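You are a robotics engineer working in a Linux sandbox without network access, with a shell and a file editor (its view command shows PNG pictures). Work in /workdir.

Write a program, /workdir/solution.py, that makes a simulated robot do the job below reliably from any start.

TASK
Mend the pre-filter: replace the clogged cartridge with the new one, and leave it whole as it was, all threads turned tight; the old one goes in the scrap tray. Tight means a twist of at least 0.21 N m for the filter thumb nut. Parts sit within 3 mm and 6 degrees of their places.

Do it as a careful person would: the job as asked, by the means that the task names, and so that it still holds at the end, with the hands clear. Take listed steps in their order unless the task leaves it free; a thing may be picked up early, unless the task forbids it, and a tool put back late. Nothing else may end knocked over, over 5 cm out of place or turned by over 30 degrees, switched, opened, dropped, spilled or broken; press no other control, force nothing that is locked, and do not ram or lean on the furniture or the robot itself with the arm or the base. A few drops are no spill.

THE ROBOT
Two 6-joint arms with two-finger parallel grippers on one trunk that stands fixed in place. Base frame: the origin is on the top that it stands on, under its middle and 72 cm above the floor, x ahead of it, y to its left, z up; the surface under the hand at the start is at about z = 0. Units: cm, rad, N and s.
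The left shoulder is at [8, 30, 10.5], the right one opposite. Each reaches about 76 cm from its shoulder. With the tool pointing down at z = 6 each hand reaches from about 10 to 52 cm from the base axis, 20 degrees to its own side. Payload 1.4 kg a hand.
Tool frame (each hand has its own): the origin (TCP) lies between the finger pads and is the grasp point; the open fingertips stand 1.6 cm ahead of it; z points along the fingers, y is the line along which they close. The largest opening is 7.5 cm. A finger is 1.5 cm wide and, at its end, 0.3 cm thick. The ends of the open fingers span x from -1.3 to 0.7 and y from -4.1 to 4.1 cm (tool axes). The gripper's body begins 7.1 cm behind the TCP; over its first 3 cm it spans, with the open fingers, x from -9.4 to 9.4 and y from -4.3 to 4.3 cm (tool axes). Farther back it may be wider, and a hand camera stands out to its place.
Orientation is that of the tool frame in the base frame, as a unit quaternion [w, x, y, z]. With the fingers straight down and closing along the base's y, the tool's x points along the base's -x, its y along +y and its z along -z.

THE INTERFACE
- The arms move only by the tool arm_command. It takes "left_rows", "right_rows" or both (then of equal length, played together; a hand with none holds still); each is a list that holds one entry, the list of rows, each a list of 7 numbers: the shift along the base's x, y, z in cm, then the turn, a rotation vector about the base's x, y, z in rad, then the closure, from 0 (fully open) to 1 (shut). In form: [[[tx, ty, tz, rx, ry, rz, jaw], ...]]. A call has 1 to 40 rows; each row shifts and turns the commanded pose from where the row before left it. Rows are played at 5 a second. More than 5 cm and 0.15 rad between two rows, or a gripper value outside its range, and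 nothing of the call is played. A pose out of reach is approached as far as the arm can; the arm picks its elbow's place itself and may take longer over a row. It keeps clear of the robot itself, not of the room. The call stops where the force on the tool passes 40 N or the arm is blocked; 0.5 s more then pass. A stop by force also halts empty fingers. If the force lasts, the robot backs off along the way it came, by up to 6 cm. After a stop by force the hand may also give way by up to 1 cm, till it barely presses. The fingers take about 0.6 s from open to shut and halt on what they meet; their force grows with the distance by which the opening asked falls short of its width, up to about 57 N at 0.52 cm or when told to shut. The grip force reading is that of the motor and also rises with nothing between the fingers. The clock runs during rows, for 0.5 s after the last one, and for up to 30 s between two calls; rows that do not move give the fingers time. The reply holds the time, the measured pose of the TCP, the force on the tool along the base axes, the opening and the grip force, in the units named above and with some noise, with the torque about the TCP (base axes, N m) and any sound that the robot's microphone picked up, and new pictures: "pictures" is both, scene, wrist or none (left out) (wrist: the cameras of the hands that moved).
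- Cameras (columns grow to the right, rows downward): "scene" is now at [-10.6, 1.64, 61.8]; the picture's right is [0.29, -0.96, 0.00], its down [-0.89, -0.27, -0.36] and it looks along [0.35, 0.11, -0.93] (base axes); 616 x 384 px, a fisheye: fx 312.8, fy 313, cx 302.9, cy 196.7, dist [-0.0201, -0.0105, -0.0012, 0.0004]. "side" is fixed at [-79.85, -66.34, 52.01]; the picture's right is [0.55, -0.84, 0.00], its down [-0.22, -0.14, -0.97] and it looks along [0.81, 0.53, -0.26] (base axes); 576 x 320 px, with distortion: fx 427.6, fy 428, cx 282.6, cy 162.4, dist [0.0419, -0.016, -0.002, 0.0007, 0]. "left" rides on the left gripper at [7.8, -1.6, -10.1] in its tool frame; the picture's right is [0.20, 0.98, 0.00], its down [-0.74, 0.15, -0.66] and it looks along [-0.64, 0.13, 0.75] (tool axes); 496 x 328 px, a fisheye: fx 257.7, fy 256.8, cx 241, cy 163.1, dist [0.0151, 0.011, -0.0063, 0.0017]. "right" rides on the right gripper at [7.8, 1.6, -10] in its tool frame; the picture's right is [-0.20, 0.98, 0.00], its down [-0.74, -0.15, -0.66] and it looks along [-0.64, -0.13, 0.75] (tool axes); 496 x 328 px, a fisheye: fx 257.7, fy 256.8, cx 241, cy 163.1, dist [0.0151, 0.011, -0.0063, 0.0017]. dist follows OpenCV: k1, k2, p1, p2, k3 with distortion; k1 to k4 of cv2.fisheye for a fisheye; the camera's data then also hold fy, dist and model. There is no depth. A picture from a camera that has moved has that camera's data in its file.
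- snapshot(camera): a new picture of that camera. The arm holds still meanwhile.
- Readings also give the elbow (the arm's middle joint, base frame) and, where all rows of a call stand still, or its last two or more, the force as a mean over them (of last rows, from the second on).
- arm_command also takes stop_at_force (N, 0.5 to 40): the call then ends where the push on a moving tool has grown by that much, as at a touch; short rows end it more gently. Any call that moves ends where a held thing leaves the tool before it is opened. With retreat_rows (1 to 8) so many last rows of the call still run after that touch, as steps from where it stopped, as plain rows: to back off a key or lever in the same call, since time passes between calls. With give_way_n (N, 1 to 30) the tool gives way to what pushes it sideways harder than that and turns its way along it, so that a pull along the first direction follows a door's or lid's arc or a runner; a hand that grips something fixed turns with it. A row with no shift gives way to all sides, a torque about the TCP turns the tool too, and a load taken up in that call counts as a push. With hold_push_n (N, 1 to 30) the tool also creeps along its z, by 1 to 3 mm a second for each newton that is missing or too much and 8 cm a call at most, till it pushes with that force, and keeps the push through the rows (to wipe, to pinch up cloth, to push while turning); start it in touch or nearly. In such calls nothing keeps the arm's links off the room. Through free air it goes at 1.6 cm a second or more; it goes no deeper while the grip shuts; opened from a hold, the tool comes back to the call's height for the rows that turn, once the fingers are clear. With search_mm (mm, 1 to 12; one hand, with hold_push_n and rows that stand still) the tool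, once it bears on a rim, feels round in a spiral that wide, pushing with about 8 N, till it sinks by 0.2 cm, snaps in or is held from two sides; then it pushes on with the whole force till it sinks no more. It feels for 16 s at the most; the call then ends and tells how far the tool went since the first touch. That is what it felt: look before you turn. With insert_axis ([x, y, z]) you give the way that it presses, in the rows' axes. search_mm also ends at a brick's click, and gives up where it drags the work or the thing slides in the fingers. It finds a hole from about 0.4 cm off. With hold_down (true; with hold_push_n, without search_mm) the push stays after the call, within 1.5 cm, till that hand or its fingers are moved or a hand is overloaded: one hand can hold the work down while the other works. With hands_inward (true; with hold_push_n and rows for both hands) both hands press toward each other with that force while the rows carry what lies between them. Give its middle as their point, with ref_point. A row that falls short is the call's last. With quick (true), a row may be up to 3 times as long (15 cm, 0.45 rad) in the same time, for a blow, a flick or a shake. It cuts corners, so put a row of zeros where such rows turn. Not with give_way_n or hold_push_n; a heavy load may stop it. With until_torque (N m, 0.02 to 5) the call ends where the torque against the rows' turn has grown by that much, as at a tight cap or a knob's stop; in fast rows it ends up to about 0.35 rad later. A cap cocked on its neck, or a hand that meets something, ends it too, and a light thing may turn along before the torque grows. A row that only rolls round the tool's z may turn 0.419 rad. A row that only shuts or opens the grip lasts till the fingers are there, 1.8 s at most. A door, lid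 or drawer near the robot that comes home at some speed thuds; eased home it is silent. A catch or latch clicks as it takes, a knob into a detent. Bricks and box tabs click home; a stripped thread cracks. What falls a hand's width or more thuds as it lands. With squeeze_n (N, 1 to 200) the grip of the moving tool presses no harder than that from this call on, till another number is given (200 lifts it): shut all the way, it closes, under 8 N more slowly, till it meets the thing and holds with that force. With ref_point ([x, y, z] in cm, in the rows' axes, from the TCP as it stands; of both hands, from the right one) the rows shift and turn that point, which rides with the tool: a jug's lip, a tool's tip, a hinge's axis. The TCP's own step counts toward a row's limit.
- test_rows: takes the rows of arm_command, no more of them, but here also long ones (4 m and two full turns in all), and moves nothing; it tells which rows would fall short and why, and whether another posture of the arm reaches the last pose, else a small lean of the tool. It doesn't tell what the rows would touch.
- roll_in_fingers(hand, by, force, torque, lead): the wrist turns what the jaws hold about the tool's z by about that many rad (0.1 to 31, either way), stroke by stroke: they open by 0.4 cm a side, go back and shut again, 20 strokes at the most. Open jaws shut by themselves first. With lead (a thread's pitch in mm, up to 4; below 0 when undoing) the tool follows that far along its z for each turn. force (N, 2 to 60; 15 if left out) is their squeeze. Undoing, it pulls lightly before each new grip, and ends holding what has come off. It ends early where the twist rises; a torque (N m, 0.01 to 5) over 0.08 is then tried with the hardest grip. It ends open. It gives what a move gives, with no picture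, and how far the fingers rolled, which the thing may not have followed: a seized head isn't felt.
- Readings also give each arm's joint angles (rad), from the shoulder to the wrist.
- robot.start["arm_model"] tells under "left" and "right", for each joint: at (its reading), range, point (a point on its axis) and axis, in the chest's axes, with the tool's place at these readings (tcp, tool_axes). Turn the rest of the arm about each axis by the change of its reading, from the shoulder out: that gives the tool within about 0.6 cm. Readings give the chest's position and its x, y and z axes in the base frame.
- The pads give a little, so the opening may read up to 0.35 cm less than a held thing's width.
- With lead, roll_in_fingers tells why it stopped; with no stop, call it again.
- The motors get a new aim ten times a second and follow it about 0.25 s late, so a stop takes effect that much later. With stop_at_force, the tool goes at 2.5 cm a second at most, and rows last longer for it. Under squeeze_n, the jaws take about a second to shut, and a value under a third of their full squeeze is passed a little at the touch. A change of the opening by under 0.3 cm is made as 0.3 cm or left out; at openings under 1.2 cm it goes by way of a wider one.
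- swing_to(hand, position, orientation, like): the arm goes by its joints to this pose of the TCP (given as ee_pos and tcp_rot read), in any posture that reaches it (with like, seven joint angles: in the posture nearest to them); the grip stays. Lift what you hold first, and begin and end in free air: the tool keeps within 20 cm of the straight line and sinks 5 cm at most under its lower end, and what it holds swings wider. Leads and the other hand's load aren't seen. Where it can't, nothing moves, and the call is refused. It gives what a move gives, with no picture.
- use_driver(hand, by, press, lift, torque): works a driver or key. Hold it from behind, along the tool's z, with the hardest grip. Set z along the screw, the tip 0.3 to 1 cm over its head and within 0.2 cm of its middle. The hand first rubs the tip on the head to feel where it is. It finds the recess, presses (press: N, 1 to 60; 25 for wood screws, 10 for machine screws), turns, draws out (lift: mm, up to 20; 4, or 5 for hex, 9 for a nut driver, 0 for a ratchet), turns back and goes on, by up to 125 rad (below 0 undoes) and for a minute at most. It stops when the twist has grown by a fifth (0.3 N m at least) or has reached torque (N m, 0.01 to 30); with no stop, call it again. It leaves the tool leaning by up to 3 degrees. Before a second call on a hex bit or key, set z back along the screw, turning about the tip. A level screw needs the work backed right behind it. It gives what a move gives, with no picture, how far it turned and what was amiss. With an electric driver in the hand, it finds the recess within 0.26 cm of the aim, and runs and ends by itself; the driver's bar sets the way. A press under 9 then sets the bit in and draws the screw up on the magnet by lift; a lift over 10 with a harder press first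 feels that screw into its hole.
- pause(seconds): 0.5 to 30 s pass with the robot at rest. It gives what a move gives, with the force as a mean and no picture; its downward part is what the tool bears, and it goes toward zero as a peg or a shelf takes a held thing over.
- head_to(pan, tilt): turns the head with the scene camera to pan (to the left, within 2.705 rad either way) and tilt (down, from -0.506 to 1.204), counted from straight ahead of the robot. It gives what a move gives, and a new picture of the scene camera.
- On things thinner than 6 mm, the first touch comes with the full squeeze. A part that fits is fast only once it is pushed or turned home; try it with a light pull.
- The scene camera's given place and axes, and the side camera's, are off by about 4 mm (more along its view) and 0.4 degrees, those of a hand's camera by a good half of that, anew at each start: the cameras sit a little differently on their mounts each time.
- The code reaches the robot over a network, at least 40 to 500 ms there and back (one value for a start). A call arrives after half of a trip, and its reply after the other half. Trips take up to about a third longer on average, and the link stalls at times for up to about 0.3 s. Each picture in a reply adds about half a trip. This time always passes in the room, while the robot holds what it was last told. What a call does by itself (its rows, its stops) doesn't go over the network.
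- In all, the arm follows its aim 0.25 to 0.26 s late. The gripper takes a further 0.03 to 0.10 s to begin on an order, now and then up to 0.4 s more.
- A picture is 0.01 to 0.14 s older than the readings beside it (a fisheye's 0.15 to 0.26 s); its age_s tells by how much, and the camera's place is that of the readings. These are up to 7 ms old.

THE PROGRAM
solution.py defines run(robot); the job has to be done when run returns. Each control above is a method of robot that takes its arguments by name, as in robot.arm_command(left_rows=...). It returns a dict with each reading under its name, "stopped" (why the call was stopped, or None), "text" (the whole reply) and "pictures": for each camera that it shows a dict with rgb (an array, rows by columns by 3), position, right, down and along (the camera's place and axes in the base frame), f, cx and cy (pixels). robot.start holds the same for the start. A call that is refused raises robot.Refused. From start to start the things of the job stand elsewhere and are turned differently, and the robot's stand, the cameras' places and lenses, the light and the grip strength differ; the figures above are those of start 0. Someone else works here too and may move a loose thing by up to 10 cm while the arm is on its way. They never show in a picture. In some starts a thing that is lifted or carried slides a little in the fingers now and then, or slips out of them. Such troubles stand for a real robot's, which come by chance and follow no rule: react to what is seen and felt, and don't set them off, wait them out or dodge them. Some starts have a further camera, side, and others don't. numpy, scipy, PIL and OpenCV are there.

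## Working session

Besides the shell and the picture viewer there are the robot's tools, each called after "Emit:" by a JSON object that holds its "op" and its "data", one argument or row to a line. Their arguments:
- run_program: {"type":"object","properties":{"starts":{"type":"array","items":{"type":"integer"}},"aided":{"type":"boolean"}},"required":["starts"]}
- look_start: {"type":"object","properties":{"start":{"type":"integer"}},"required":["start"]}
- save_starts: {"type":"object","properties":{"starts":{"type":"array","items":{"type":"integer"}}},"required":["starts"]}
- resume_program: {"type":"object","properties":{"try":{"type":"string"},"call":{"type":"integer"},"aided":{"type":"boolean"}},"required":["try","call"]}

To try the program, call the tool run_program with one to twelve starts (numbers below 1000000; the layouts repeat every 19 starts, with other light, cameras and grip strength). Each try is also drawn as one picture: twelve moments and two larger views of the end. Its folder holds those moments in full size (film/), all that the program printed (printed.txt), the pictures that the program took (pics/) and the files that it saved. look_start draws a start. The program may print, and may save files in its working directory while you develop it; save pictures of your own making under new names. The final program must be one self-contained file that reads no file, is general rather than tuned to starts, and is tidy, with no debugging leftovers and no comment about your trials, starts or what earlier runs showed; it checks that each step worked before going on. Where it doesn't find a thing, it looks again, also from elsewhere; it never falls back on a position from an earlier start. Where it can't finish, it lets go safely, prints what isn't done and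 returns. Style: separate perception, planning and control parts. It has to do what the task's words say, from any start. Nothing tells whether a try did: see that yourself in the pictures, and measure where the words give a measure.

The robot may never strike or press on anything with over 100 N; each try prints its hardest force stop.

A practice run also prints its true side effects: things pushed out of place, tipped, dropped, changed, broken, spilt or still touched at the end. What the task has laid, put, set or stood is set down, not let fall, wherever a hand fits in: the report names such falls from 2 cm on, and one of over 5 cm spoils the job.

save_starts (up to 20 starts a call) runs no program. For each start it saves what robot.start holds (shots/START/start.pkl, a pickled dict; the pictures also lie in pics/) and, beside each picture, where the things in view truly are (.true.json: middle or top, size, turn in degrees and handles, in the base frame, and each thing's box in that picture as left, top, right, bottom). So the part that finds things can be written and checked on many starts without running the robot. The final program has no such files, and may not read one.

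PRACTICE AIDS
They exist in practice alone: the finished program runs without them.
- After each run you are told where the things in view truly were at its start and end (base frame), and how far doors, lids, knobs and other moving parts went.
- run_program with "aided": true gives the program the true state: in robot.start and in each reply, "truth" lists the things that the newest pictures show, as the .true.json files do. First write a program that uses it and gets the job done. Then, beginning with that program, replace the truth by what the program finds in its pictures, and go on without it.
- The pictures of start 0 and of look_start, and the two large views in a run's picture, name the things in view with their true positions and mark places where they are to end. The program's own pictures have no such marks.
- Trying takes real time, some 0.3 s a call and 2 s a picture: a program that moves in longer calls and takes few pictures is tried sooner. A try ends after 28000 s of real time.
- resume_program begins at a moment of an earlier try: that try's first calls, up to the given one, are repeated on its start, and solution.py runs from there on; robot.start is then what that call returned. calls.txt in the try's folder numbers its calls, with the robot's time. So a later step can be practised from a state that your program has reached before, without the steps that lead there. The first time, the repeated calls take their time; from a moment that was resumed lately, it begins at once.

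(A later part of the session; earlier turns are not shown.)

```bash
cd /workdir; ls; wc -l src/*.py; cat src/70_job.py
```

```text
dev
pics
runs
shots
solution.py
src
start0
tmp
  125 src/10_base.py
  303 src/20_shapes.py
   87 src/25_parts.py
  144 src/30_map.py
   54 src/35_see.py
  155 src/40_model.py
  198 src/50_plan.py
  250 src/60_arm.py
  580 src/70_job.py
 1896 total

# =============================================================================
# The job
# =============================================================================

class Stop(NamedTuple):
    """Where a part is taken or left: the place of its underside, and the lift that frees it."""
    at: np.ndarray
    lift: float


class Job:
    ATTEMPTS = 4
    HEAD_TILT = 1.2
    HOVER = 0.7                # a part waits so far over its gate, and is pressed as far on
    CLEAR = ROD_TOP + 0.8      # a part whose underside is so high is off the rod
    TIGHT = 0.30               # N m beyond the wrist's friction; 0.21 is asked for

    def __init__(self, robot):
        self.robot = robot
        self.table = TableMap()
        self.arms = [Arm(robot, side, self.table) for side in ("left", "right")]
        self.arm = self.model = None
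        self.base = self.scrap_tray = None
        self.stack = [OLD, SEAL, BARREL, COVER, NUT, CAP]
        self.loose = {}        # poses of the parts that stand on the table
        self.held = None
        self.grasp = None      # pose of the held part in the tool's frame
        self.undone = 0.0      # angle by which the thumb nut is undone

    def steps(self):
        yield "find the filter and the trays", self.survey
        yield "calibrate the arm", self.calibrate
        yield "take off the cap", partial(self.stow, CAP)
        yield "take off the thumb nut", self.take_off_nut
        for part in (COVER, BARREL, SEAL):
            yield f"take off the {part.name}", partial(self.stow, part)
        yield "put the clogged cartridge in the scrap tray", self.discard
        for part in (NEW, SEAL, BARREL, COVER, LOOSE_NUT):
            yield f"put on the {part.name}", partial(self.mount, part)
        yield "tighten the thumb nut", self.screw_down
        yield "put on the cap", partial(self.mount, CAP)
        yield "check the filter", self.check

    def attempt(self, step):
        """Do a step; after a failure, free the hand and try it again."""
        for count in range(1, self.ATTEMPTS + 1):
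            try:
                if count > 1:
                    self.recover()
                return step()
            except (Trouble, self.robot.Refused):
                if count == self.ATTEMPTS:
                    raise

    # ---- looking ------------------------------------------------------------

    @property
    def safe_height(self):
        if self.held:
            return max(SAFE_HEIGHT + self.held.grip, ROD_TOP + 0.6 + self.held.hang)
        return SAFE_HEIGHT + FINGER_REACH

    @property
    def held_pose(self):
        return self.arm.pose.then(self.grasp)

    @property
    def blockers(self):
        return [((replace(self.held.drum, solid=True),), self.held_pose)] if self.held else []

    def map_table(self, reply):
        limbs = [ball for arm in self.arms for ball in arm.model.limbs(arm.angles)]
        self.table.add(reply["pictures"]["scene"], limbs)

    def head_views(self):
        """Add pictures to the map, with the arms at different bearings; yields these."""
        self.map_table(self.robot.snapshot(camera="scene"))
        yield None
        for arm in self.arms:
            arm.resync()
        for outward, pan in ((0.0, 0.0), (PARKED, 0.0), (-0.8, 0.4), (PARKED, -0.4)):
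            for arm in self.arms:
                self.park(arm, outward)
            self.map_table(self.robot.head_to(pan=pan, tilt=self.HEAD_TILT))
            yield outward

    def survey(self):
        """Find the things with the head camera; the arms move until they hide none."""
        base = blue_tray = scrap_tray = None
        robot_feet = [np.zeros(3)] + [arm.model.foot for arm in self.arms]
        for outward in self.head_views():
            base = best_of([base, self.table.find_filter(self.stack)])
            taken = robot_feet + ([base.pose.at] if base else [])
            scrap_tray = best_of([scrap_tray, self.table.find_scrap_tray(taken)])
            blue_tray = base and self.table.find_blue_tray(base.pose.at)
            if blue_tray is not None and scrap_tray and outward == PARKED:
                break
        else:
            raise Trouble("the filter and its two trays are not all in sight")
        self.base, self.scrap_tray = (upright(fit.pose.at * FLAT, fit.pose.yaw)
                                      for fit in (base, scrap_tray))
        self.loose[NEW] = Pose(blue_tray + BLUE_FLOOR * UP)
        self.arm = choose_arm(self.arms, self.base.at, (blue_tray, self.scrap_tray.at))
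        self.model = self.arm.model

    def roomiest(self, poses, point, opening):
        """Tool poses for work at a point, those that keep clear of other things first."""
        things = [(drum, self.base.at) for drum in FILTER_BULK]
        things += [(part.drum, pose.at) for part, pose in self.loose.items()]
        things.append((ARM_FOOT, self.model.foot))
        things = [thing for thing in things if norm((thing[1] - point) * FLAT) > 2]
        return sorted(filter(None, poses),
                      key=lambda pose: int(crowding(self.table, things, pose, opening) / 0.7))

    def look(self, point, height, pitch=0.0, aside=(-1.0, 0.0), turns=TURNS):
        """A picture of a point, or None if the arm cannot get a view of it."""
        views = [vantage(self.model, point, height, turn, pitch, aside) for turn in turns]
        for pose in self.roomiest(views, point, self.arm.width):
            way = self.arm.route(pose, self.safe_height)
            if self.arm.allows(way):
                self.arm.follow(way)
                return self.arm.picture(self.shoot())
        return None

    def shoot(self):
        data = self.arm.shoot()
        if self.arm.wood is None:
            self.arm.wood = 1.0
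            self.arm.wood = self.arm.picture(data).colour(self.table.wood_near(self.base.at, 25))
        return data

    def search(self, name, guess, view, see):
        """Measure a thing from its own view; if it has been moved, look round for it."""
        for _ in range(4):
            picture = view(guess.at)
            pose = picture and see(picture, guess=guess, radius=NEAR)
            if pose:
                return pose
            pose = picture and see(picture, guess=guess, radius=FAR)
            for point in lookouts(self.model, guess.at):
                if pose:
                    break
                picture = self.look(point, self.safe_height + 3)
                pose = picture and see(picture, guess=guess, radius=FAR)
            if not pose:
                break
            guess = pose.moved((guess.at[2] - pose.at[2]) * UP)
        raise Trouble(f"the {name} was not found")

    def calibrate(self):
        """Correct the arm's model from views of the filter."""
        def see(picture, guess, radius):
            fit = see_landmark(picture, self.stack, guess, radius + 2)
            return fit and upright(fit.pose.at * FLAT, fit.pose.yaw)

        def view(point):
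            return self.look(point + COVER_MIDDLE * UP, 20.5, 0.2)

        landmark, sightings = self.base.at, []
        self.base = self.search("filter", self.base, view, see)
        for height, turn, pitch, aside in CALIBRATION_VIEWS:
            if not self.look(self.base.at + COVER_MIDDLE * UP, height, pitch, aside, [turn]):
                continue
            self.model.fit_mount(self.arm.data, self.arm.width, self.arm.wood)
            picture = self.arm.picture(self.arm.data)
            fit = see_landmark(picture, self.stack, self.base, NEAR)
            if fit:
                sightings.append(self.model.sighting(self.arm.angles, picture, fit, COVER_MIDDLE))
                place, misfit = self.model.calibrate(sightings, landmark)
                self.base = upright(place, fit.pose.yaw)
        if len(sightings) < 5 or misfit > 0.22:
            raise Trouble("the views of the filter do not agree")

    def view_filter(self, point):
        aside = (-2.0, self.held.drum.radius + 3.0 if self.held else 0.0)
        return self.look(point + COVER_MIDDLE * UP, self.safe_height, aside=aside)

    def locate_filter(self):
        """Measure the filter anew; unless it has moved, the earlier measures still count."""
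        def see(picture, **where):
            return see_filter(picture, self.stack, blockers=self.blockers, **where)

        seen = self.search("filter", self.base, self.view_filter, see)
        self.base = self.base.toward(seen, 0.4 if norm(seen.at - self.base.at) < 0.45 else 1.0)

    def locate_part(self, part):
        height = max(10.5, part.height + 5)
        self.loose[part] = self.search(
            part.name, self.loose[part],
            lambda point: self.look(point + part.height / 2 * UP, height, aside=(0.0, 0.0)),
            partial(see_part, part=part, unsure=0.6 if part is NEW else 0.15))

    def locate_scrap_tray(self):
        self.scrap_tray = self.search(
            "scrap tray", self.scrap_tray,
            lambda point: self.look(point, self.safe_height, aside=(0.0, 0.0)),
            lambda picture, **where: see_scrap_tray(picture, blockers=self.blockers, **where))

    def measure_grasp(self, unsure):
        """Look at the held part, whose depth in the fingers is known to within `unsure`."""
        picture = self.arm.picture(self.arm.shoot(), between_fingers=self.held is not BARREL)
        pose = see_held(picture, self.held, self.held_pose, unsure)
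        if pose:
            self.grasp = self.arm.pose.inverse().then(pose)

    # ---- carrying -----------------------------------------------------------

    def park(self, arm, outward=PARKED):
        bearing = outward if arm.side == "left" else -outward
        arm.follow(arm.route(parking(arm.model, bearing), SAFE_HEIGHT + FINGER_REACH))

    def on_rod(self, part):
        return Stop(self.base.at + part.seat * UP, self.CLEAR - part.seat)

    def free_spot(self, part):
        self.map_table(self.robot.snapshot(camera="scene"))
        return Stop(choose_spot(self.model, self.table, part, self.base.at, self.loose), 3.0)

    def in_scrap_tray(self, farther):
        outward = heading(self.model.bearing(self.scrap_tray.at))
        return Stop(self.scrap_tray.at * FLAT + farther * outward + SCRAP_FLOOR * UP, 3.0)

    def stance(self, part, stop, pitch):
        """A yaw at which the tool can work at a stop with that pitch, or None."""
        bearing = self.model.bearing(stop.at)
        poses = [Pose(stop.at + part.grip * UP, tool_axes(bearing + turn, pitch)) for turn in TURNS]
        for low in self.roomiest(poses, stop.at, part.opening):
            high, pressed = low.moved(stop.lift * UP), low.moved(-2 * UP - 0.6 * heading(bearing))
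            if (reachable(self.model, (low, high.moved(0.5 * UP))) and self.arm.allows(
                    self.arm.route(high, self.safe_height) + straight(high, pressed))):
                return bearing + wrap(tool_yaw(low.axes) - bearing)
        return None

    def grip_axes(self, part, source, target):
        """The most upright grip that serves at both stops."""
        for pitch in PITCHES[PITCHES.index(part.pitch):]:
            if self.stance(part, target, pitch) is not None:
                yaw = self.stance(part, source, pitch)
                if yaw is not None:
                    return tool_axes(yaw, pitch)
        raise Trouble(f"the arm cannot carry the {part.name} to its place")

    def holding(self, point, yaw):
        """The tool's pose that has the held part upright at a point."""
        return upright(point, yaw).then(self.grasp.inverse())

    def holding_yaw(self, stop):
        yaw = self.stance(self.held, stop, np.arccos(-self.grasp.axes[2, 2]))
        if yaw is None:
            raise Trouble(f"the arm cannot bring the {self.held.name} to its place")
        return yaw

    def reach_down(self, goal, opening):
        """From a view of a thing to the pose that takes it; whether the hand got there."""
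        arm = self.arm
        arm.follow(arm.route(goal.moved(UP)), opening)
        arm.move(goal, step=0.3)
        arm.settle(goal, 0.12, tries=4, upright=1.0)
        return -0.2 < arm.pose.at[2] - goal.at[2] < 0.35

    def pick(self, part, target):
        """Take a part from the rod or the table, with a grip that suits its target."""
        arm = self.arm
        for _ in range(3):
            if part in self.stack:
                self.locate_filter()
                source, grip = self.on_rod(part), part.grip
            else:
                self.locate_part(part)
                source, grip = Stop(self.loose[part].at, 3.0), part.grip - 0.15
            axes = self.grip_axes(part, source, target)
            if self.reach_down(Pose(source.at + grip * UP, axes), part.opening):
                arm.shut(part.squeeze)
                if abs(arm.width - part.width) < 0.45:
                    return self.lift(part, source, axes)
                arm.open(part.opening)
        raise Trouble(f"the fingers missed the {part.name}")

    def lift(self, part, source, axes):
        arm, tool = self.arm, self.arm.pose
        pose = upright(source.at, tool_yaw(tool.axes))
        middle = pose.inner(tool.at)[1] * pose.axes[:, 1]
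        self.held, self.grasp = part, tool.inverse().then(pose.moved(middle))
        arm.load = arm.width
        if part in self.stack:
            self.stack.remove(part)
        self.loose.pop(part, None)
        lifted = Pose(source.at + (part.grip + source.lift) * UP, axes)
        start = tool.toward(lifted, min(1.0, 2.0 / source.lift))
        arm.follow(straight(tool, start, 0.4) + straight(start, lifted, 1.0), free=False)
        if lifted.at[2] - arm.pose.at[2] > 0.7 and arm.push < -6:
            arm.move(tool, step=0.3, free=False)
            self.release()
            raise Stuck(f"the {part.name} is stuck")

    def release(self):
        part, pose = self.held, self.held_pose
        self.arm.relax()
        self.arm.open(part.opening)
        self.held = None
        if norm((pose.at - self.base.at) * FLAT) < 1.0:
            self.stack.append(part)
        else:
            self.loose[part] = Pose(pose.at * (1, 1, abs(pose.at[2]) < 0.45))
        self.arm.move(raised_to(self.model, self.arm.pose, pose.at[2] + part.height + 3.5))

    def set_down(self, stop):
        arm = self.arm
        hover = self.holding(stop.at + 1.6 * UP, self.holding_yaw(stop))
        arm.follow(arm.route(hover, self.safe_height))
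        if not arm.feel(hover, 3.6, 0.4):
            raise Trouble(f"nothing bears the {self.held.name}")
        self.release()

    def stow(self, part):
        if part in self.stack:
            spot = self.free_spot(part)
            self.pick(part, spot)
            self.set_down(spot)

    def discarded(self):
        room = SCRAP_TRAY.width / 2 - CARTRIDGE.radius
        return (OLD in self.loose
                and np.abs(self.scrap_tray.inner(self.loose[OLD].at)[:2]).max() < room)

    def discard(self):
        if not self.discarded():
            self.pick(OLD, self.in_scrap_tray(0.0))
            self.locate_scrap_tray()
            self.set_down(self.in_scrap_tray(-1.5))
        self.locate_scrap_tray()
        if not self.discarded():
            raise Trouble("the clogged cartridge is not in the scrap tray")

    def recover(self):
        """Free the hand: set down what it holds, or note where it has lost it."""
        arm, part = self.arm, self.held
        if arm is None:
            return
        arm.relax()
        last = self.held_pose.at if part else None
        over_rod = part and norm((last - self.base.at) * FLAT) < 1.5
        if arm.load:
            if over_rod and last[2] < self.CLEAR:
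                arm.move(arm.goal.moved((self.CLEAR - last[2]) * UP), step=0.5, free=False)
            self.set_down(self.free_spot(part))
            return
        arm.open(part.opening if part else max(arm.width + 2, NUT.opening))
        if part:
            self.held = None
            self.loose[part] = Pose(last * FLAT)
            if over_rod and (last[2] < ROD_TOP or self.sits_on_rod(part)):
                del self.loose[part]
                self.stack.append(part)

    def sits_on_rod(self, part):
        picture = self.view_filter(self.base.at)
        return picture and see_part(picture, part, self.base.moved(part.seat * UP), 0.5, 0.3)

    # ---- assembling ---------------------------------------------------------

    def mount(self, part):
        self.pick(part, self.on_rod(part))
        if part is BARREL:
            self.measure_grasp(0.1)
        self.locate_filter()
        self.arm.heard = ""
        yaw = self.holding_yaw(self.on_rod(part))
        self.find_hole(yaw, self.gauge(yaw))
        self.slide_down()
        if part is CAP:
            self.press_home()
        self.base = self.base.moved(0.3 * (self.held_pose.at - self.base.at) * FLAT)
        self.release()

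    @property
    def level(self):
        """Height of the held part over its gate."""
        return self.held_pose.at[2] - self.held.gate

    def waiting(self, yaw):
        """The tool's pose that has the held part just over its gate."""
        return self.holding(self.base.at + (self.held.gate + self.HOVER) * UP, yaw)

    def gauge(self, yaw):
        """Rest the held part on its gate, beside its hole; gives the hand's drift on the way."""
        arm, part = self.arm, self.held
        over = self.holding(self.base.at + self.CLEAR * UP, yaw)
        arm.follow(arm.route(over))
        if arm.feel(over, self.CLEAR - part.gate - self.HOVER, 1.0) and self.level > 1.2:
            raise Trouble(f"something is in the way of the {part.name}")
        arm.trim(self.waiting(yaw))
        for side in (1, -1):
            aim = self.waiting(yaw).moved(0.35 * side * heading(yaw + np.pi / 2))
            arm.peck(aim, 2 * self.HOVER + 0.2)
            if self.level > -0.55:
                drift = (arm.pose.at - aim.at) * FLAT
                self.regauge()
                return drift
        raise Trouble(f"the {part.name} does not touch the filter")

    def regauge(self):
        """The held part rests on its gate, which tells how deep it lies in the fingers."""
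        arm = self.arm
        self.grasp = arm.pose.inverse().then(self.held_pose.moved(-self.level * UP))
        arm.move(arm.goal.moved((arm.pose.at[2] + self.HOVER - arm.goal.at[2]) * UP),
                 step=0.4, free=False)
        if self.held is not BARREL:
            self.measure_grasp(0.03)

    def find_hole(self, yaw, drift):
        """Try the likeliest places in turn till the held part sinks through its gate."""
        arm, misses = self.arm, []
        for _ in range(26):
            centred = self.waiting(yaw)
            probe = next_probe([miss - centred.at for miss in misses], yaw, self.held.scatter)
            aim = centred.moved(probe - drift)
            arm.peck(aim, 2 * self.HOVER)
            if self.level < -0.3:
                return
            misses.append(arm.pose.at)
            drift = (drift + (arm.pose.at - aim.at) * FLAT) / 2
            if self.level > 0.25:
                self.regauge()
                misses = []
        raise Trouble(f"the {self.held.name} does not go onto the rod")

    def slide_down(self):
        """Lower the held part to its seat, easing it sideways where it catches."""
        arm, part, line = self.arm, self.held, self.arm.goal
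        arm.feel(line, line.then(self.grasp).at[2] - part.seat + 0.5, 1.2)
        for aside in 2 * EASINGS:
            height = self.held_pose.at[2]
            if height < part.seat + 0.35:
                return
            start = line.moved(rot(tool_yaw(line.axes) * UP)[:, :2] @ aside
                               + (arm.pose.at[2] + 0.4 - line.at[2]) * UP)
            arm.move(start, step=0.3, free=False)
            arm.feel(start, height - part.seat + 0.9, 1.2)
            if self.held_pose.at[2] < height - 0.5:
                line = start
        raise Trouble(f"the {part.name} does not reach its seat")

    def press_home(self):
        arm, touching = self.arm, self.arm.goal
        for depth in np.arange(0.2, 1.9, 0.3):
            snapped = "snap" in arm.heard
            arm.move(touching.moved(-depth * UP), step=0.15, free=False)
            if snapped:
                return
        if "snap" not in arm.heard:
            raise Trouble("the cap did not snap on")

    # ---- the thumb nut ------------------------------------------------------

    def nut_point(self, further=0.0):
        """Where the TCP goes to turn the nut, once it is undone by that angle more."""
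        rise = np.clip(self.undone + further, 0, FULL_THREAD) * THREAD_PITCH / (2 * np.pi)
        return self.base.at + (NUT.seat + rise + 1.85) * UP

    def reach_nut(self):
        """Put the open fingers round the nut; gives their yaw and its limits."""
        self.locate_filter()
        point, bearing = self.nut_point(), self.model.bearing(self.base.at)
        yaw = self.stance(NUT, Stop(point - NUT.grip * UP, 0.5), 0.0)
        if yaw is None or not self.reach_down(Pose(point, tool_axes(yaw)), NUT.opening):
            raise Trouble("the hand cannot stand upright over the thumb nut")
        limits = []
        for sign in (-1, 1):
            ends = bearing + sign * np.arange(1.75, sign * (yaw - bearing), -0.2)
            ways = ((end, roll(point, yaw, end + sign * 0.08)) for end in ends)
            limits.append(next((end for end, way in ways if reachable(self.model, way)
                                and self.arm.allows(way)), yaw))
        if limits[1] - limits[0] < 0.8:
            raise Trouble("there is no room to turn the thumb nut")
        return yaw, *limits

    def check_nut_grip(self):
        if abs(self.arm.width - NUT.width) > 0.45:
            raise Trouble("the fingers missed the thumb nut")

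    def unscrew(self):
        yaw, low, high = self.reach_nut()
        while self.undone < 1.12 * FULL_THREAD:
            point, end = self.nut_point(), self.nut_point(high - low)
            self.arm.stroke(roll(point, yaw, low), roll(point, low, high, end[2] - point[2]),
                            NUT.opening, 15 if self.undone else 30)
            self.check_nut_grip()
            yaw, self.undone = high, self.undone + high - low
        self.arm.open(NUT.opening)
        self.stack[-1], self.undone = LOOSE_NUT, FULL_THREAD

    def take_off_nut(self):
        if NUT in self.stack:
            self.unscrew()
        try:
            self.stow(LOOSE_NUT)
        except Stuck:
            self.stack[-1], self.undone = NUT, FULL_THREAD / 2
            raise

    def screw_down(self):
        arm = self.arm
        yaw, low, high = self.reach_nut()
        middle = (low + high) / 2
        while self.undone > -FULL_THREAD:
            point, end = self.nut_point(), self.nut_point(low - high)
            pace = 0.38 if self.undone > 2 * np.pi else 0.13
            arm.stroke(roll(point, yaw, high),
                       roll(point - 0.1 * UP, high, low, end[2] - point[2], pace),
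                       NUT.opening, 18, until_torque=0.15)
            yaw = middle + wrap(tool_yaw(arm.pose.axes) - middle)
            self.undone -= high - yaw
            if not arm.stopped:
                self.check_nut_grip()
                continue
            tight, yaw = self.tighten(yaw, middle + 0.35)
            if tight:
                arm.relax()
                arm.open(NUT.opening)
                self.stack[-1] = NUT
                return
            self.undone -= 0.7
        raise Trouble("the thumb nut does not get tight")

    def tighten(self, yaw, first):
        """Turn on in small steps till the twist is high enough; gives that and the yaw.

        The hand presses down meanwhile, so that the filter does not turn along.
        """
        arm, point = self.arm, self.nut_point()

        def twist_at(yaw, press):
            arm.follow([Pose(point - press * UP, tool_axes(yaw))] * 2, free=False)
            return arm.twist

        arm.stroke(roll(point, yaw, first), [], NUT.opening)
        arm.settle(Pose(point, tool_axes(first)), 0.08, tries=3, upright=1.0)
        yaws = first - 0.025 * np.arange(1, 32)
        friction = np.mean([twist_at(yaw, 0.0) for yaw in yaws[:5]][1:])
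        arm.shut(50)
        twists = []
        for yaw in yaws[5:]:
            twists.append(twist_at(yaw, 0.45) - friction)
            if len(twists) > 2 and np.mean(twists[-3:]) > self.TIGHT:
                return True, yaw
        return False, yaw

    # ---- the end ------------------------------------------------------------

    def check(self):
        self.locate_filter()
        for part in (COVER, CAP):
            if not self.sits_on_rod(part):
                raise Trouble(f"the {part.name} is not seen in its place")

    def leave(self):
        """Set down what the hand still holds, and take the hand away."""
        if self.arm:
            self.recover()
            self.park(self.arm)


def run(robot):
    job = Job(robot)
    steps = list(job.steps())
    for index, (name, step) in enumerate(steps):
        try:
            job.attempt(step)
        except (Trouble, robot.Refused) as trouble:
            print(f"Could not {name}: {trouble}.")
            print("Not done:", "; ".join(name for name, _ in steps[index:]))
            break
    else:
        print("The filter is whole and tight, with the new cartridge in it.")
    try:
        job.attempt(job.leave)
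    except (Trouble, robot.Refused) as trouble:
        print(f"The hand could not be taken away: {trouble}.")
```

```bash
cd /workdir; cat src/10_base.py src/60_arm.py
```

```text
"""Replace the clogged cartridge of a water pre-filter with one arm.

The filter is a stack on a threaded rod: cartridge, seal, barrel, cover, thumb
nut and cap.  The head camera maps the table, the hand camera calibrates the
arm on the filter, and every part is then measured where it stands and again in
the fingers.  Lengths are in cm, angles in rad, forces in N.
"""

from dataclasses import dataclass, replace
from functools import partial
from typing import NamedTuple

import cv2
import numpy as np
from scipy import ndimage
from scipy.optimize import least_squares
from scipy.spatial.transform import Rotation

# =============================================================================
# Geometry
# =============================================================================

UP = np.array([0.0, 0.0, 1.0])
FLAT = np.array([1.0, 1.0, 0.0])
norm = np.linalg.norm


class Trouble(Exception):
    """A step could not be done."""


def rot(vector):
    return cv2.Rodrigues(np.asarray(vector, float))[0]


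def rotvec(matrix):
    return Rotation.from_matrix(matrix).as_rotvec()


def wrap(angle):
    return (angle + np.pi) % (2 * np.pi) - np.pi


def unit(vectors):
    return vectors / (norm(vectors, axis=-1, keepdims=True) + 1e-12)


def heading(angle):
    """Level unit vector(s) at that angle from the x axis."""
    return np.stack([np.cos(angle), np.sin(angle), np.zeros_like(angle)], -1)


def ring(radius):
    return radius * heading(np.arange(24) * np.pi / 12)


def grid(radius, step):
    """Level offsets that fill a disc."""
    ticks = np.arange(-int(radius / step), int(radius / step) + 1) * step
    points = np.stack(np.meshgrid(ticks, ticks, [0.0]), -1).reshape(-1, 3)
    return points[norm(points, axis=1) <= radius + 1e-9]


def tool_axes(yaw, pitch=0.0):
    """Fingers down, leaning outward by pitch in the direction yaw."""
    return rot(yaw * UP) @ rot([0, -pitch, 0]) @ np.diag([-1.0, 1.0, -1.0])


def tool_yaw(axes):
    return np.arctan2(-axes[0, 1], axes[1, 1])


class Pose(NamedTuple):
    at: np.ndarray
    axes: np.ndarray = np.eye(3)

    def outer(self, points):
        """From this frame into the one that it is given in."""
        return np.asarray(points) @ self.axes.T + self.at

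    def inner(self, points):
        return (np.asarray(points) - self.at) @ self.axes

    def then(self, other):
        return Pose(self.outer(other.at), self.axes @ other.axes)

    def inverse(self):
        return Pose(-self.at @ self.axes, self.axes.T)

    def moved(self, shift):
        return Pose(self.at + shift, self.axes)

    def nudged(self, step):
        """Shifted by step[:3] and turned by step[3:], in its own axes."""
        return self.then(Pose(step[:3], rot(step[3:])))

    def toward(self, other, share):
        turn = rotvec(other.axes @ self.axes.T)
        return Pose(self.at + share * (other.at - self.at),
                    rot(share * turn) @ self.axes)

    @property
    def yaw(self):
        return np.arctan2(self.axes[1, 0], self.axes[0, 0])

    @property
    def tilt(self):
        return np.arccos(np.clip(self.axes[2, 2], -1, 1))


def upright(point, yaw):
    return Pose(point, rot(yaw * UP))


def tool_reading(reply, side):
    w, x, y, z = reply[side + "_tcp_rot"]
    return Pose(np.array(reply[side + "_ee_pos"], float),
                Rotation.from_quat([x, y, z, w]).as_matrix())


def camera_reading(data):
    axes = np.array([data["right"], data["down"], data["along"]], float).T
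    return Pose(np.array(data["position"], float),
                Rotation.from_matrix(axes).as_matrix())


# =============================================================================
# Control: one arm
# =============================================================================

class Slipped(Trouble):
    """The held part has left the fingers."""


class Stuck(Trouble):
    """A part does not come off."""


class Arm:
    """Moves a soft arm to true poses, leading each joint by its friction."""

    FRICTION = np.array([6, 10, 16, 11, 8, 7]) * 1e-3
    WRIST_LAG = np.array([0, 0, 0, 0.09, 0.09, 0.09])
    SAGGING = np.array([0, 1, 1, 1, 0, 0])
    ROW_TIME = 0.2
    TOUCH = 3.5                # friction alone reads as less of a push

    def __init__(self, robot, side, table):
        self.robot, self.side, self.table = robot, side, table
        self.model = ArmModel(robot.start, side)
        self.reply = robot.start
        self.read = self.model.angles_of(robot.start)
        self.planned = self.read           # where the last move was to end
        self.command = self.model.as_read(self.read)
        self.friction = self.FRICTION.copy()
        self.play, self.lead, self.bias = np.zeros((3, 6))
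        self.jaw = 0.0
        self.load = None       # width of what the fingers hold
        self.wood = None       # the table's colour in the hand camera
        self.data = None       # its latest picture
        self.stopped = None
        self.heard = ""

    @property
    def angles(self):
        return self.read - self.play

    @property
    def pose(self):
        return self.model.pose(self.angles)

    @property
    def goal(self):
        return self.model.pose(self.planned)

    @property
    def width(self):
        return self.reply[self.side + "_grip_width"]

    @property
    def twist(self):
        return self.reply[self.side + "_ft_torque"][2]

    @property
    def push(self):
        return self.reply[self.side + "_contact_force"][2]

    def _take(self, reply, way=()):
        """Keep the readings, and track where each joint lies in its backlash."""
        read = self.model.angles_of(reply)
        play = np.clip(self.play + read - self.read, -BACKLASH, BACKLASH)
        if len(way) > 2:
            driven = self.play
            for step in np.diff(way, axis=0):
                driven = np.clip(driven + step, -BACKLASH, BACKLASH)
            play = np.where(np.ptp(way, axis=0) > 0.008, driven, play)
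        self.reply, self.read, self.play = reply, read, play
        self.heard += "".join(line for line in reply["text"].splitlines()
                              if line.startswith("heard"))

    def _rows(self, aims, longest=(4.8, 0.145)):
        """Rows from the last command through (pose as read, jaw) aims, and where they end.

        The robot rounds each row, so the rows are rounded here and the rest carried on.
        """
        rows, last = [], self.command
        for pose, jaw in aims:
            sizes = norm(pose.at - last.at), norm(rotvec(pose.axes @ last.axes.T))
            for left in range(max(1, int(np.ceil(np.divide(sizes, longest).max()))), 0, -1):
                shift = np.round((pose.at - last.at) / left, 2)
                turn = np.round(rotvec(pose.axes @ last.axes.T) / left, 3)
                rows.append(np.r_[shift, turn, jaw].tolist())
                last = Pose(last.at + shift, rot(turn) @ last.axes)
        return rows, last

    def _send(self, aims, way=(), **options):
        rows, end = self._rows(aims, (14, 0.44)) if options.get("quick") else self._rows(aims)
        for first in range(0, len(rows), 40):
            reply = self.robot.arm_command(
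                **{self.side + "_rows": [rows[first:first + 40]]}, **options)
            short = "as far as the arm can" in reply["text"]
            if reply["stopped"] or short:
                break
        self.command, self.jaw = end, aims[-1][1]
        self.planned = way[-1] if len(way) else self.planned
        self.stopped = reply["stopped"]
        self._take(reply, () if self.stopped or short else way)
        if self.stopped or short:
            self.resync()
        if self.load and self.width < self.load - 0.6:
            self.load = None
            raise Slipped("the part slipped out of the fingers")
        if short:
            raise Trouble("the arm cannot get there")
        if self.stopped and "until_torque" not in options:
            raise Trouble(f"the arm was stopped: {self.stopped}")

    def resync(self):
        """Make the command what the arm reads, so that it is known again."""
        self.command, self.lead = self.model.as_read(self.read), np.zeros(6)
        x, y, z, w = Rotation.from_matrix(self.command.axes).as_quat().tolist()
        try:
            self._take(self.robot.swing_to(hand=self.side, position=self.command.at.tolist(),
                                           orientation=[w, x, y, z]))
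        except self.robot.Refused:
            pass
        self.planned = self.angles

    def _joint_way(self, poses):
        way = [self.planned]
        for pose in poses:
            way.append(self.model.solve(pose, way[-1])[0])
        return np.array(way)

    def _aims(self, way, jaw):
        """Aims that make the joints follow a way, ahead by friction and lag."""
        aims = []
        speeds = np.vstack([way[2:] - way[:-2], np.zeros(6)]) / (2 * self.ROW_TIME)
        for step, angles, speed in zip(np.diff(way, axis=0), way[1:], speeds):
            self.lead = np.clip(self.lead + step / 0.0015, -1, 1)
            ahead = self.bias + self.lead * (self.friction + BACKLASH) + speed * self.WRIST_LAG
            aims.append((self.model.as_read(self.model.clipped(angles + ahead)), jaw))
        return aims

    def follow(self, poses, opening=None, free=True):
        """Go through true poses, one a row; in free air the joints' errors are learnt."""
        way = self._joint_way(poses)
        self._send(self._aims(way, self.jaw if opening is None else self._jaw(opening)), way)
        if free:
            error = (np.abs(way[-1] - way[0]) > 0.01) * np.clip(way[-1] - self.angles, -0.01, 0.01)
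            self.bias = self.bias + 0.25 * error
            self.friction = np.clip(self.friction + 0.1 * error * self.lead,
                                    0.3 * self.FRICTION, 2.5 * self.FRICTION)

    def move(self, goal, step=2.5, **options):
        self.follow(straight(self.goal, goal, step), **options)

    def route(self, goal, height=None):
        """A way to a pose that keeps to a height, or to the present one."""
        return route(self.model, self.table, self.goal, goal, height or self.goal.at[2])

    def feel(self, start, depth, stride):
        """Go down from a pose in short legs; whether something held the tool back."""
        first = lag = max(self.pose.at[2] - start.at[2], 0.1)
        for leg in legs(depth, stride):
            goal = start.moved(-leg * UP)
            self.move(goal, step=max(0.2, stride / 4), free=False)
            before, lag = max(lag, 0.1), self.pose.at[2] - goal.at[2]
            if self.push > self.TOUCH and lag > min(before + max(0.2, 0.3 * stride), first + 0.7):
                return True
        return False

    def peck(self, top, depth):
        """Go up to a pose and then down by `depth`, each joint always from the same side."""
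        up = straight(self.goal, self.goal.moved((top.at[2] - self.goal.at[2]) * UP), 0.5)
        way = self._joint_way([*up, top, *straight(top, top.moved(-depth * UP), 0.3)])
        rising, falling = np.split(way, [len(up) + 1])
        wound = falling[0] - np.where(falling[-1] < falling[0] - 0.002, -0.012, 0.012)
        way = np.vstack([rising, wound, wound, falling[0], falling])
        self._send(self._aims(way, self.jaw), way)

    def trim(self, pose):
        """Come down to a pose in free air, and make up for all that the joints are off there."""
        self.peck(pose.moved(0.4 * UP), 0.4)
        self.bias = self.bias + self.SAGGING * np.clip(self.planned - self.angles, -0.02, 0.02)

    def allows(self, poses):
        """Whether the arm can follow these poses and keep clear of the robot."""
        way = self._joint_way(poses)[1:]
        way = way[np.unique(np.linspace(0, len(way) - 1, 38).round().astype(int))]
        rows, _ = self._rows([(self.model.as_read(angles), 0.0) for angles in way], (99, 9))
        try:
            reply = self.robot.test_rows(**{self.side + "_rows": [rows]})
        except self.robot.Refused:
            return False
        return "would fall short" not in reply["text"]

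    def settle(self, goal, tolerance=0.06, tries=5, upright=0.3):
        """Creep up to a nearby pose, joint by joint; height counts by `upright`."""
        share, last = np.full(6, 0.8), np.zeros(6)
        for _ in range(tries):
            if norm((goal.at - self.pose.at) * (1, 1, upright)) < tolerance:
                break
            error = self.model.solve(goal, self.angles)[0] - self.angles
            moving = np.abs(error) > 0.0012
            self.lead = np.sign(error) * moving
            share, last = np.where(moving & (self.lead == last), share + 0.15, 0.8), self.lead
            ahead = np.where(moving, error + self.lead * (share * self.friction + BACKLASH),
                             self.play)
            self._send([(self.model.as_read(self.angles + self.bias + ahead), self.jaw)])
            self.planned = self.angles

    def relax(self):
        """Stop pressing on whatever the tool touches."""
        self.lead = np.zeros(6)
        self._send([(self.model.as_read(self.read + self.bias), self.jaw)])
        self.planned = self.angles

    @staticmethod
    def _jaw(opening):
        return float(np.clip(1 - opening / 7.5, 0, 1))

    def open(self, opening):
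        self.load = None
        self._send([(self.command, self._jaw(opening))] * 2)

    def shut(self, force):
        self._send([(self.command, 1.0)] * 2, squeeze_n=force)

    def stroke(self, back, forth, opening, force=None, **options):
        """Open and follow the poses `back`, then shut and follow the poses `forth`."""
        way, jaw = self._joint_way(back), self._jaw(opening)
        self._send([(self.command, jaw)] + self._aims(way, jaw), way, quick=True)
        if forth:
            self._send([(self.command, 1.0)], squeeze_n=force)
            way = self._joint_way(forth)
            self._send(self._aims(way, 1.0), way, quick=True, **options)

    def shoot(self):
        self._send([(self.command, self.jaw)], pictures="wrist")
        self.data = self.reply["pictures"][self.side]
        return self.data

    def picture(self, data, between_fingers=False):
        """A hand picture, less what the fingers hide (of things between them, or beyond)."""
        tool = self.pose
        picture = Picture(data, tool.then(self.model.mount), self.wood)
        fingers = Fingers(self.width, np.zeros(3))
        corners = (FINGER_TIP[2:] + FINGER_ROOT if between_fingers
                   else FINGER_TIP + FINGER_ROOT + FINGER_BACK)
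        for side in (-1, 1):
            picture.hide(tool.outer(fingers.corners(corners, side)), 1 if between_fingers else 2)
        picture.hide(tool.outer(HAND_BODY))
        return picture
```

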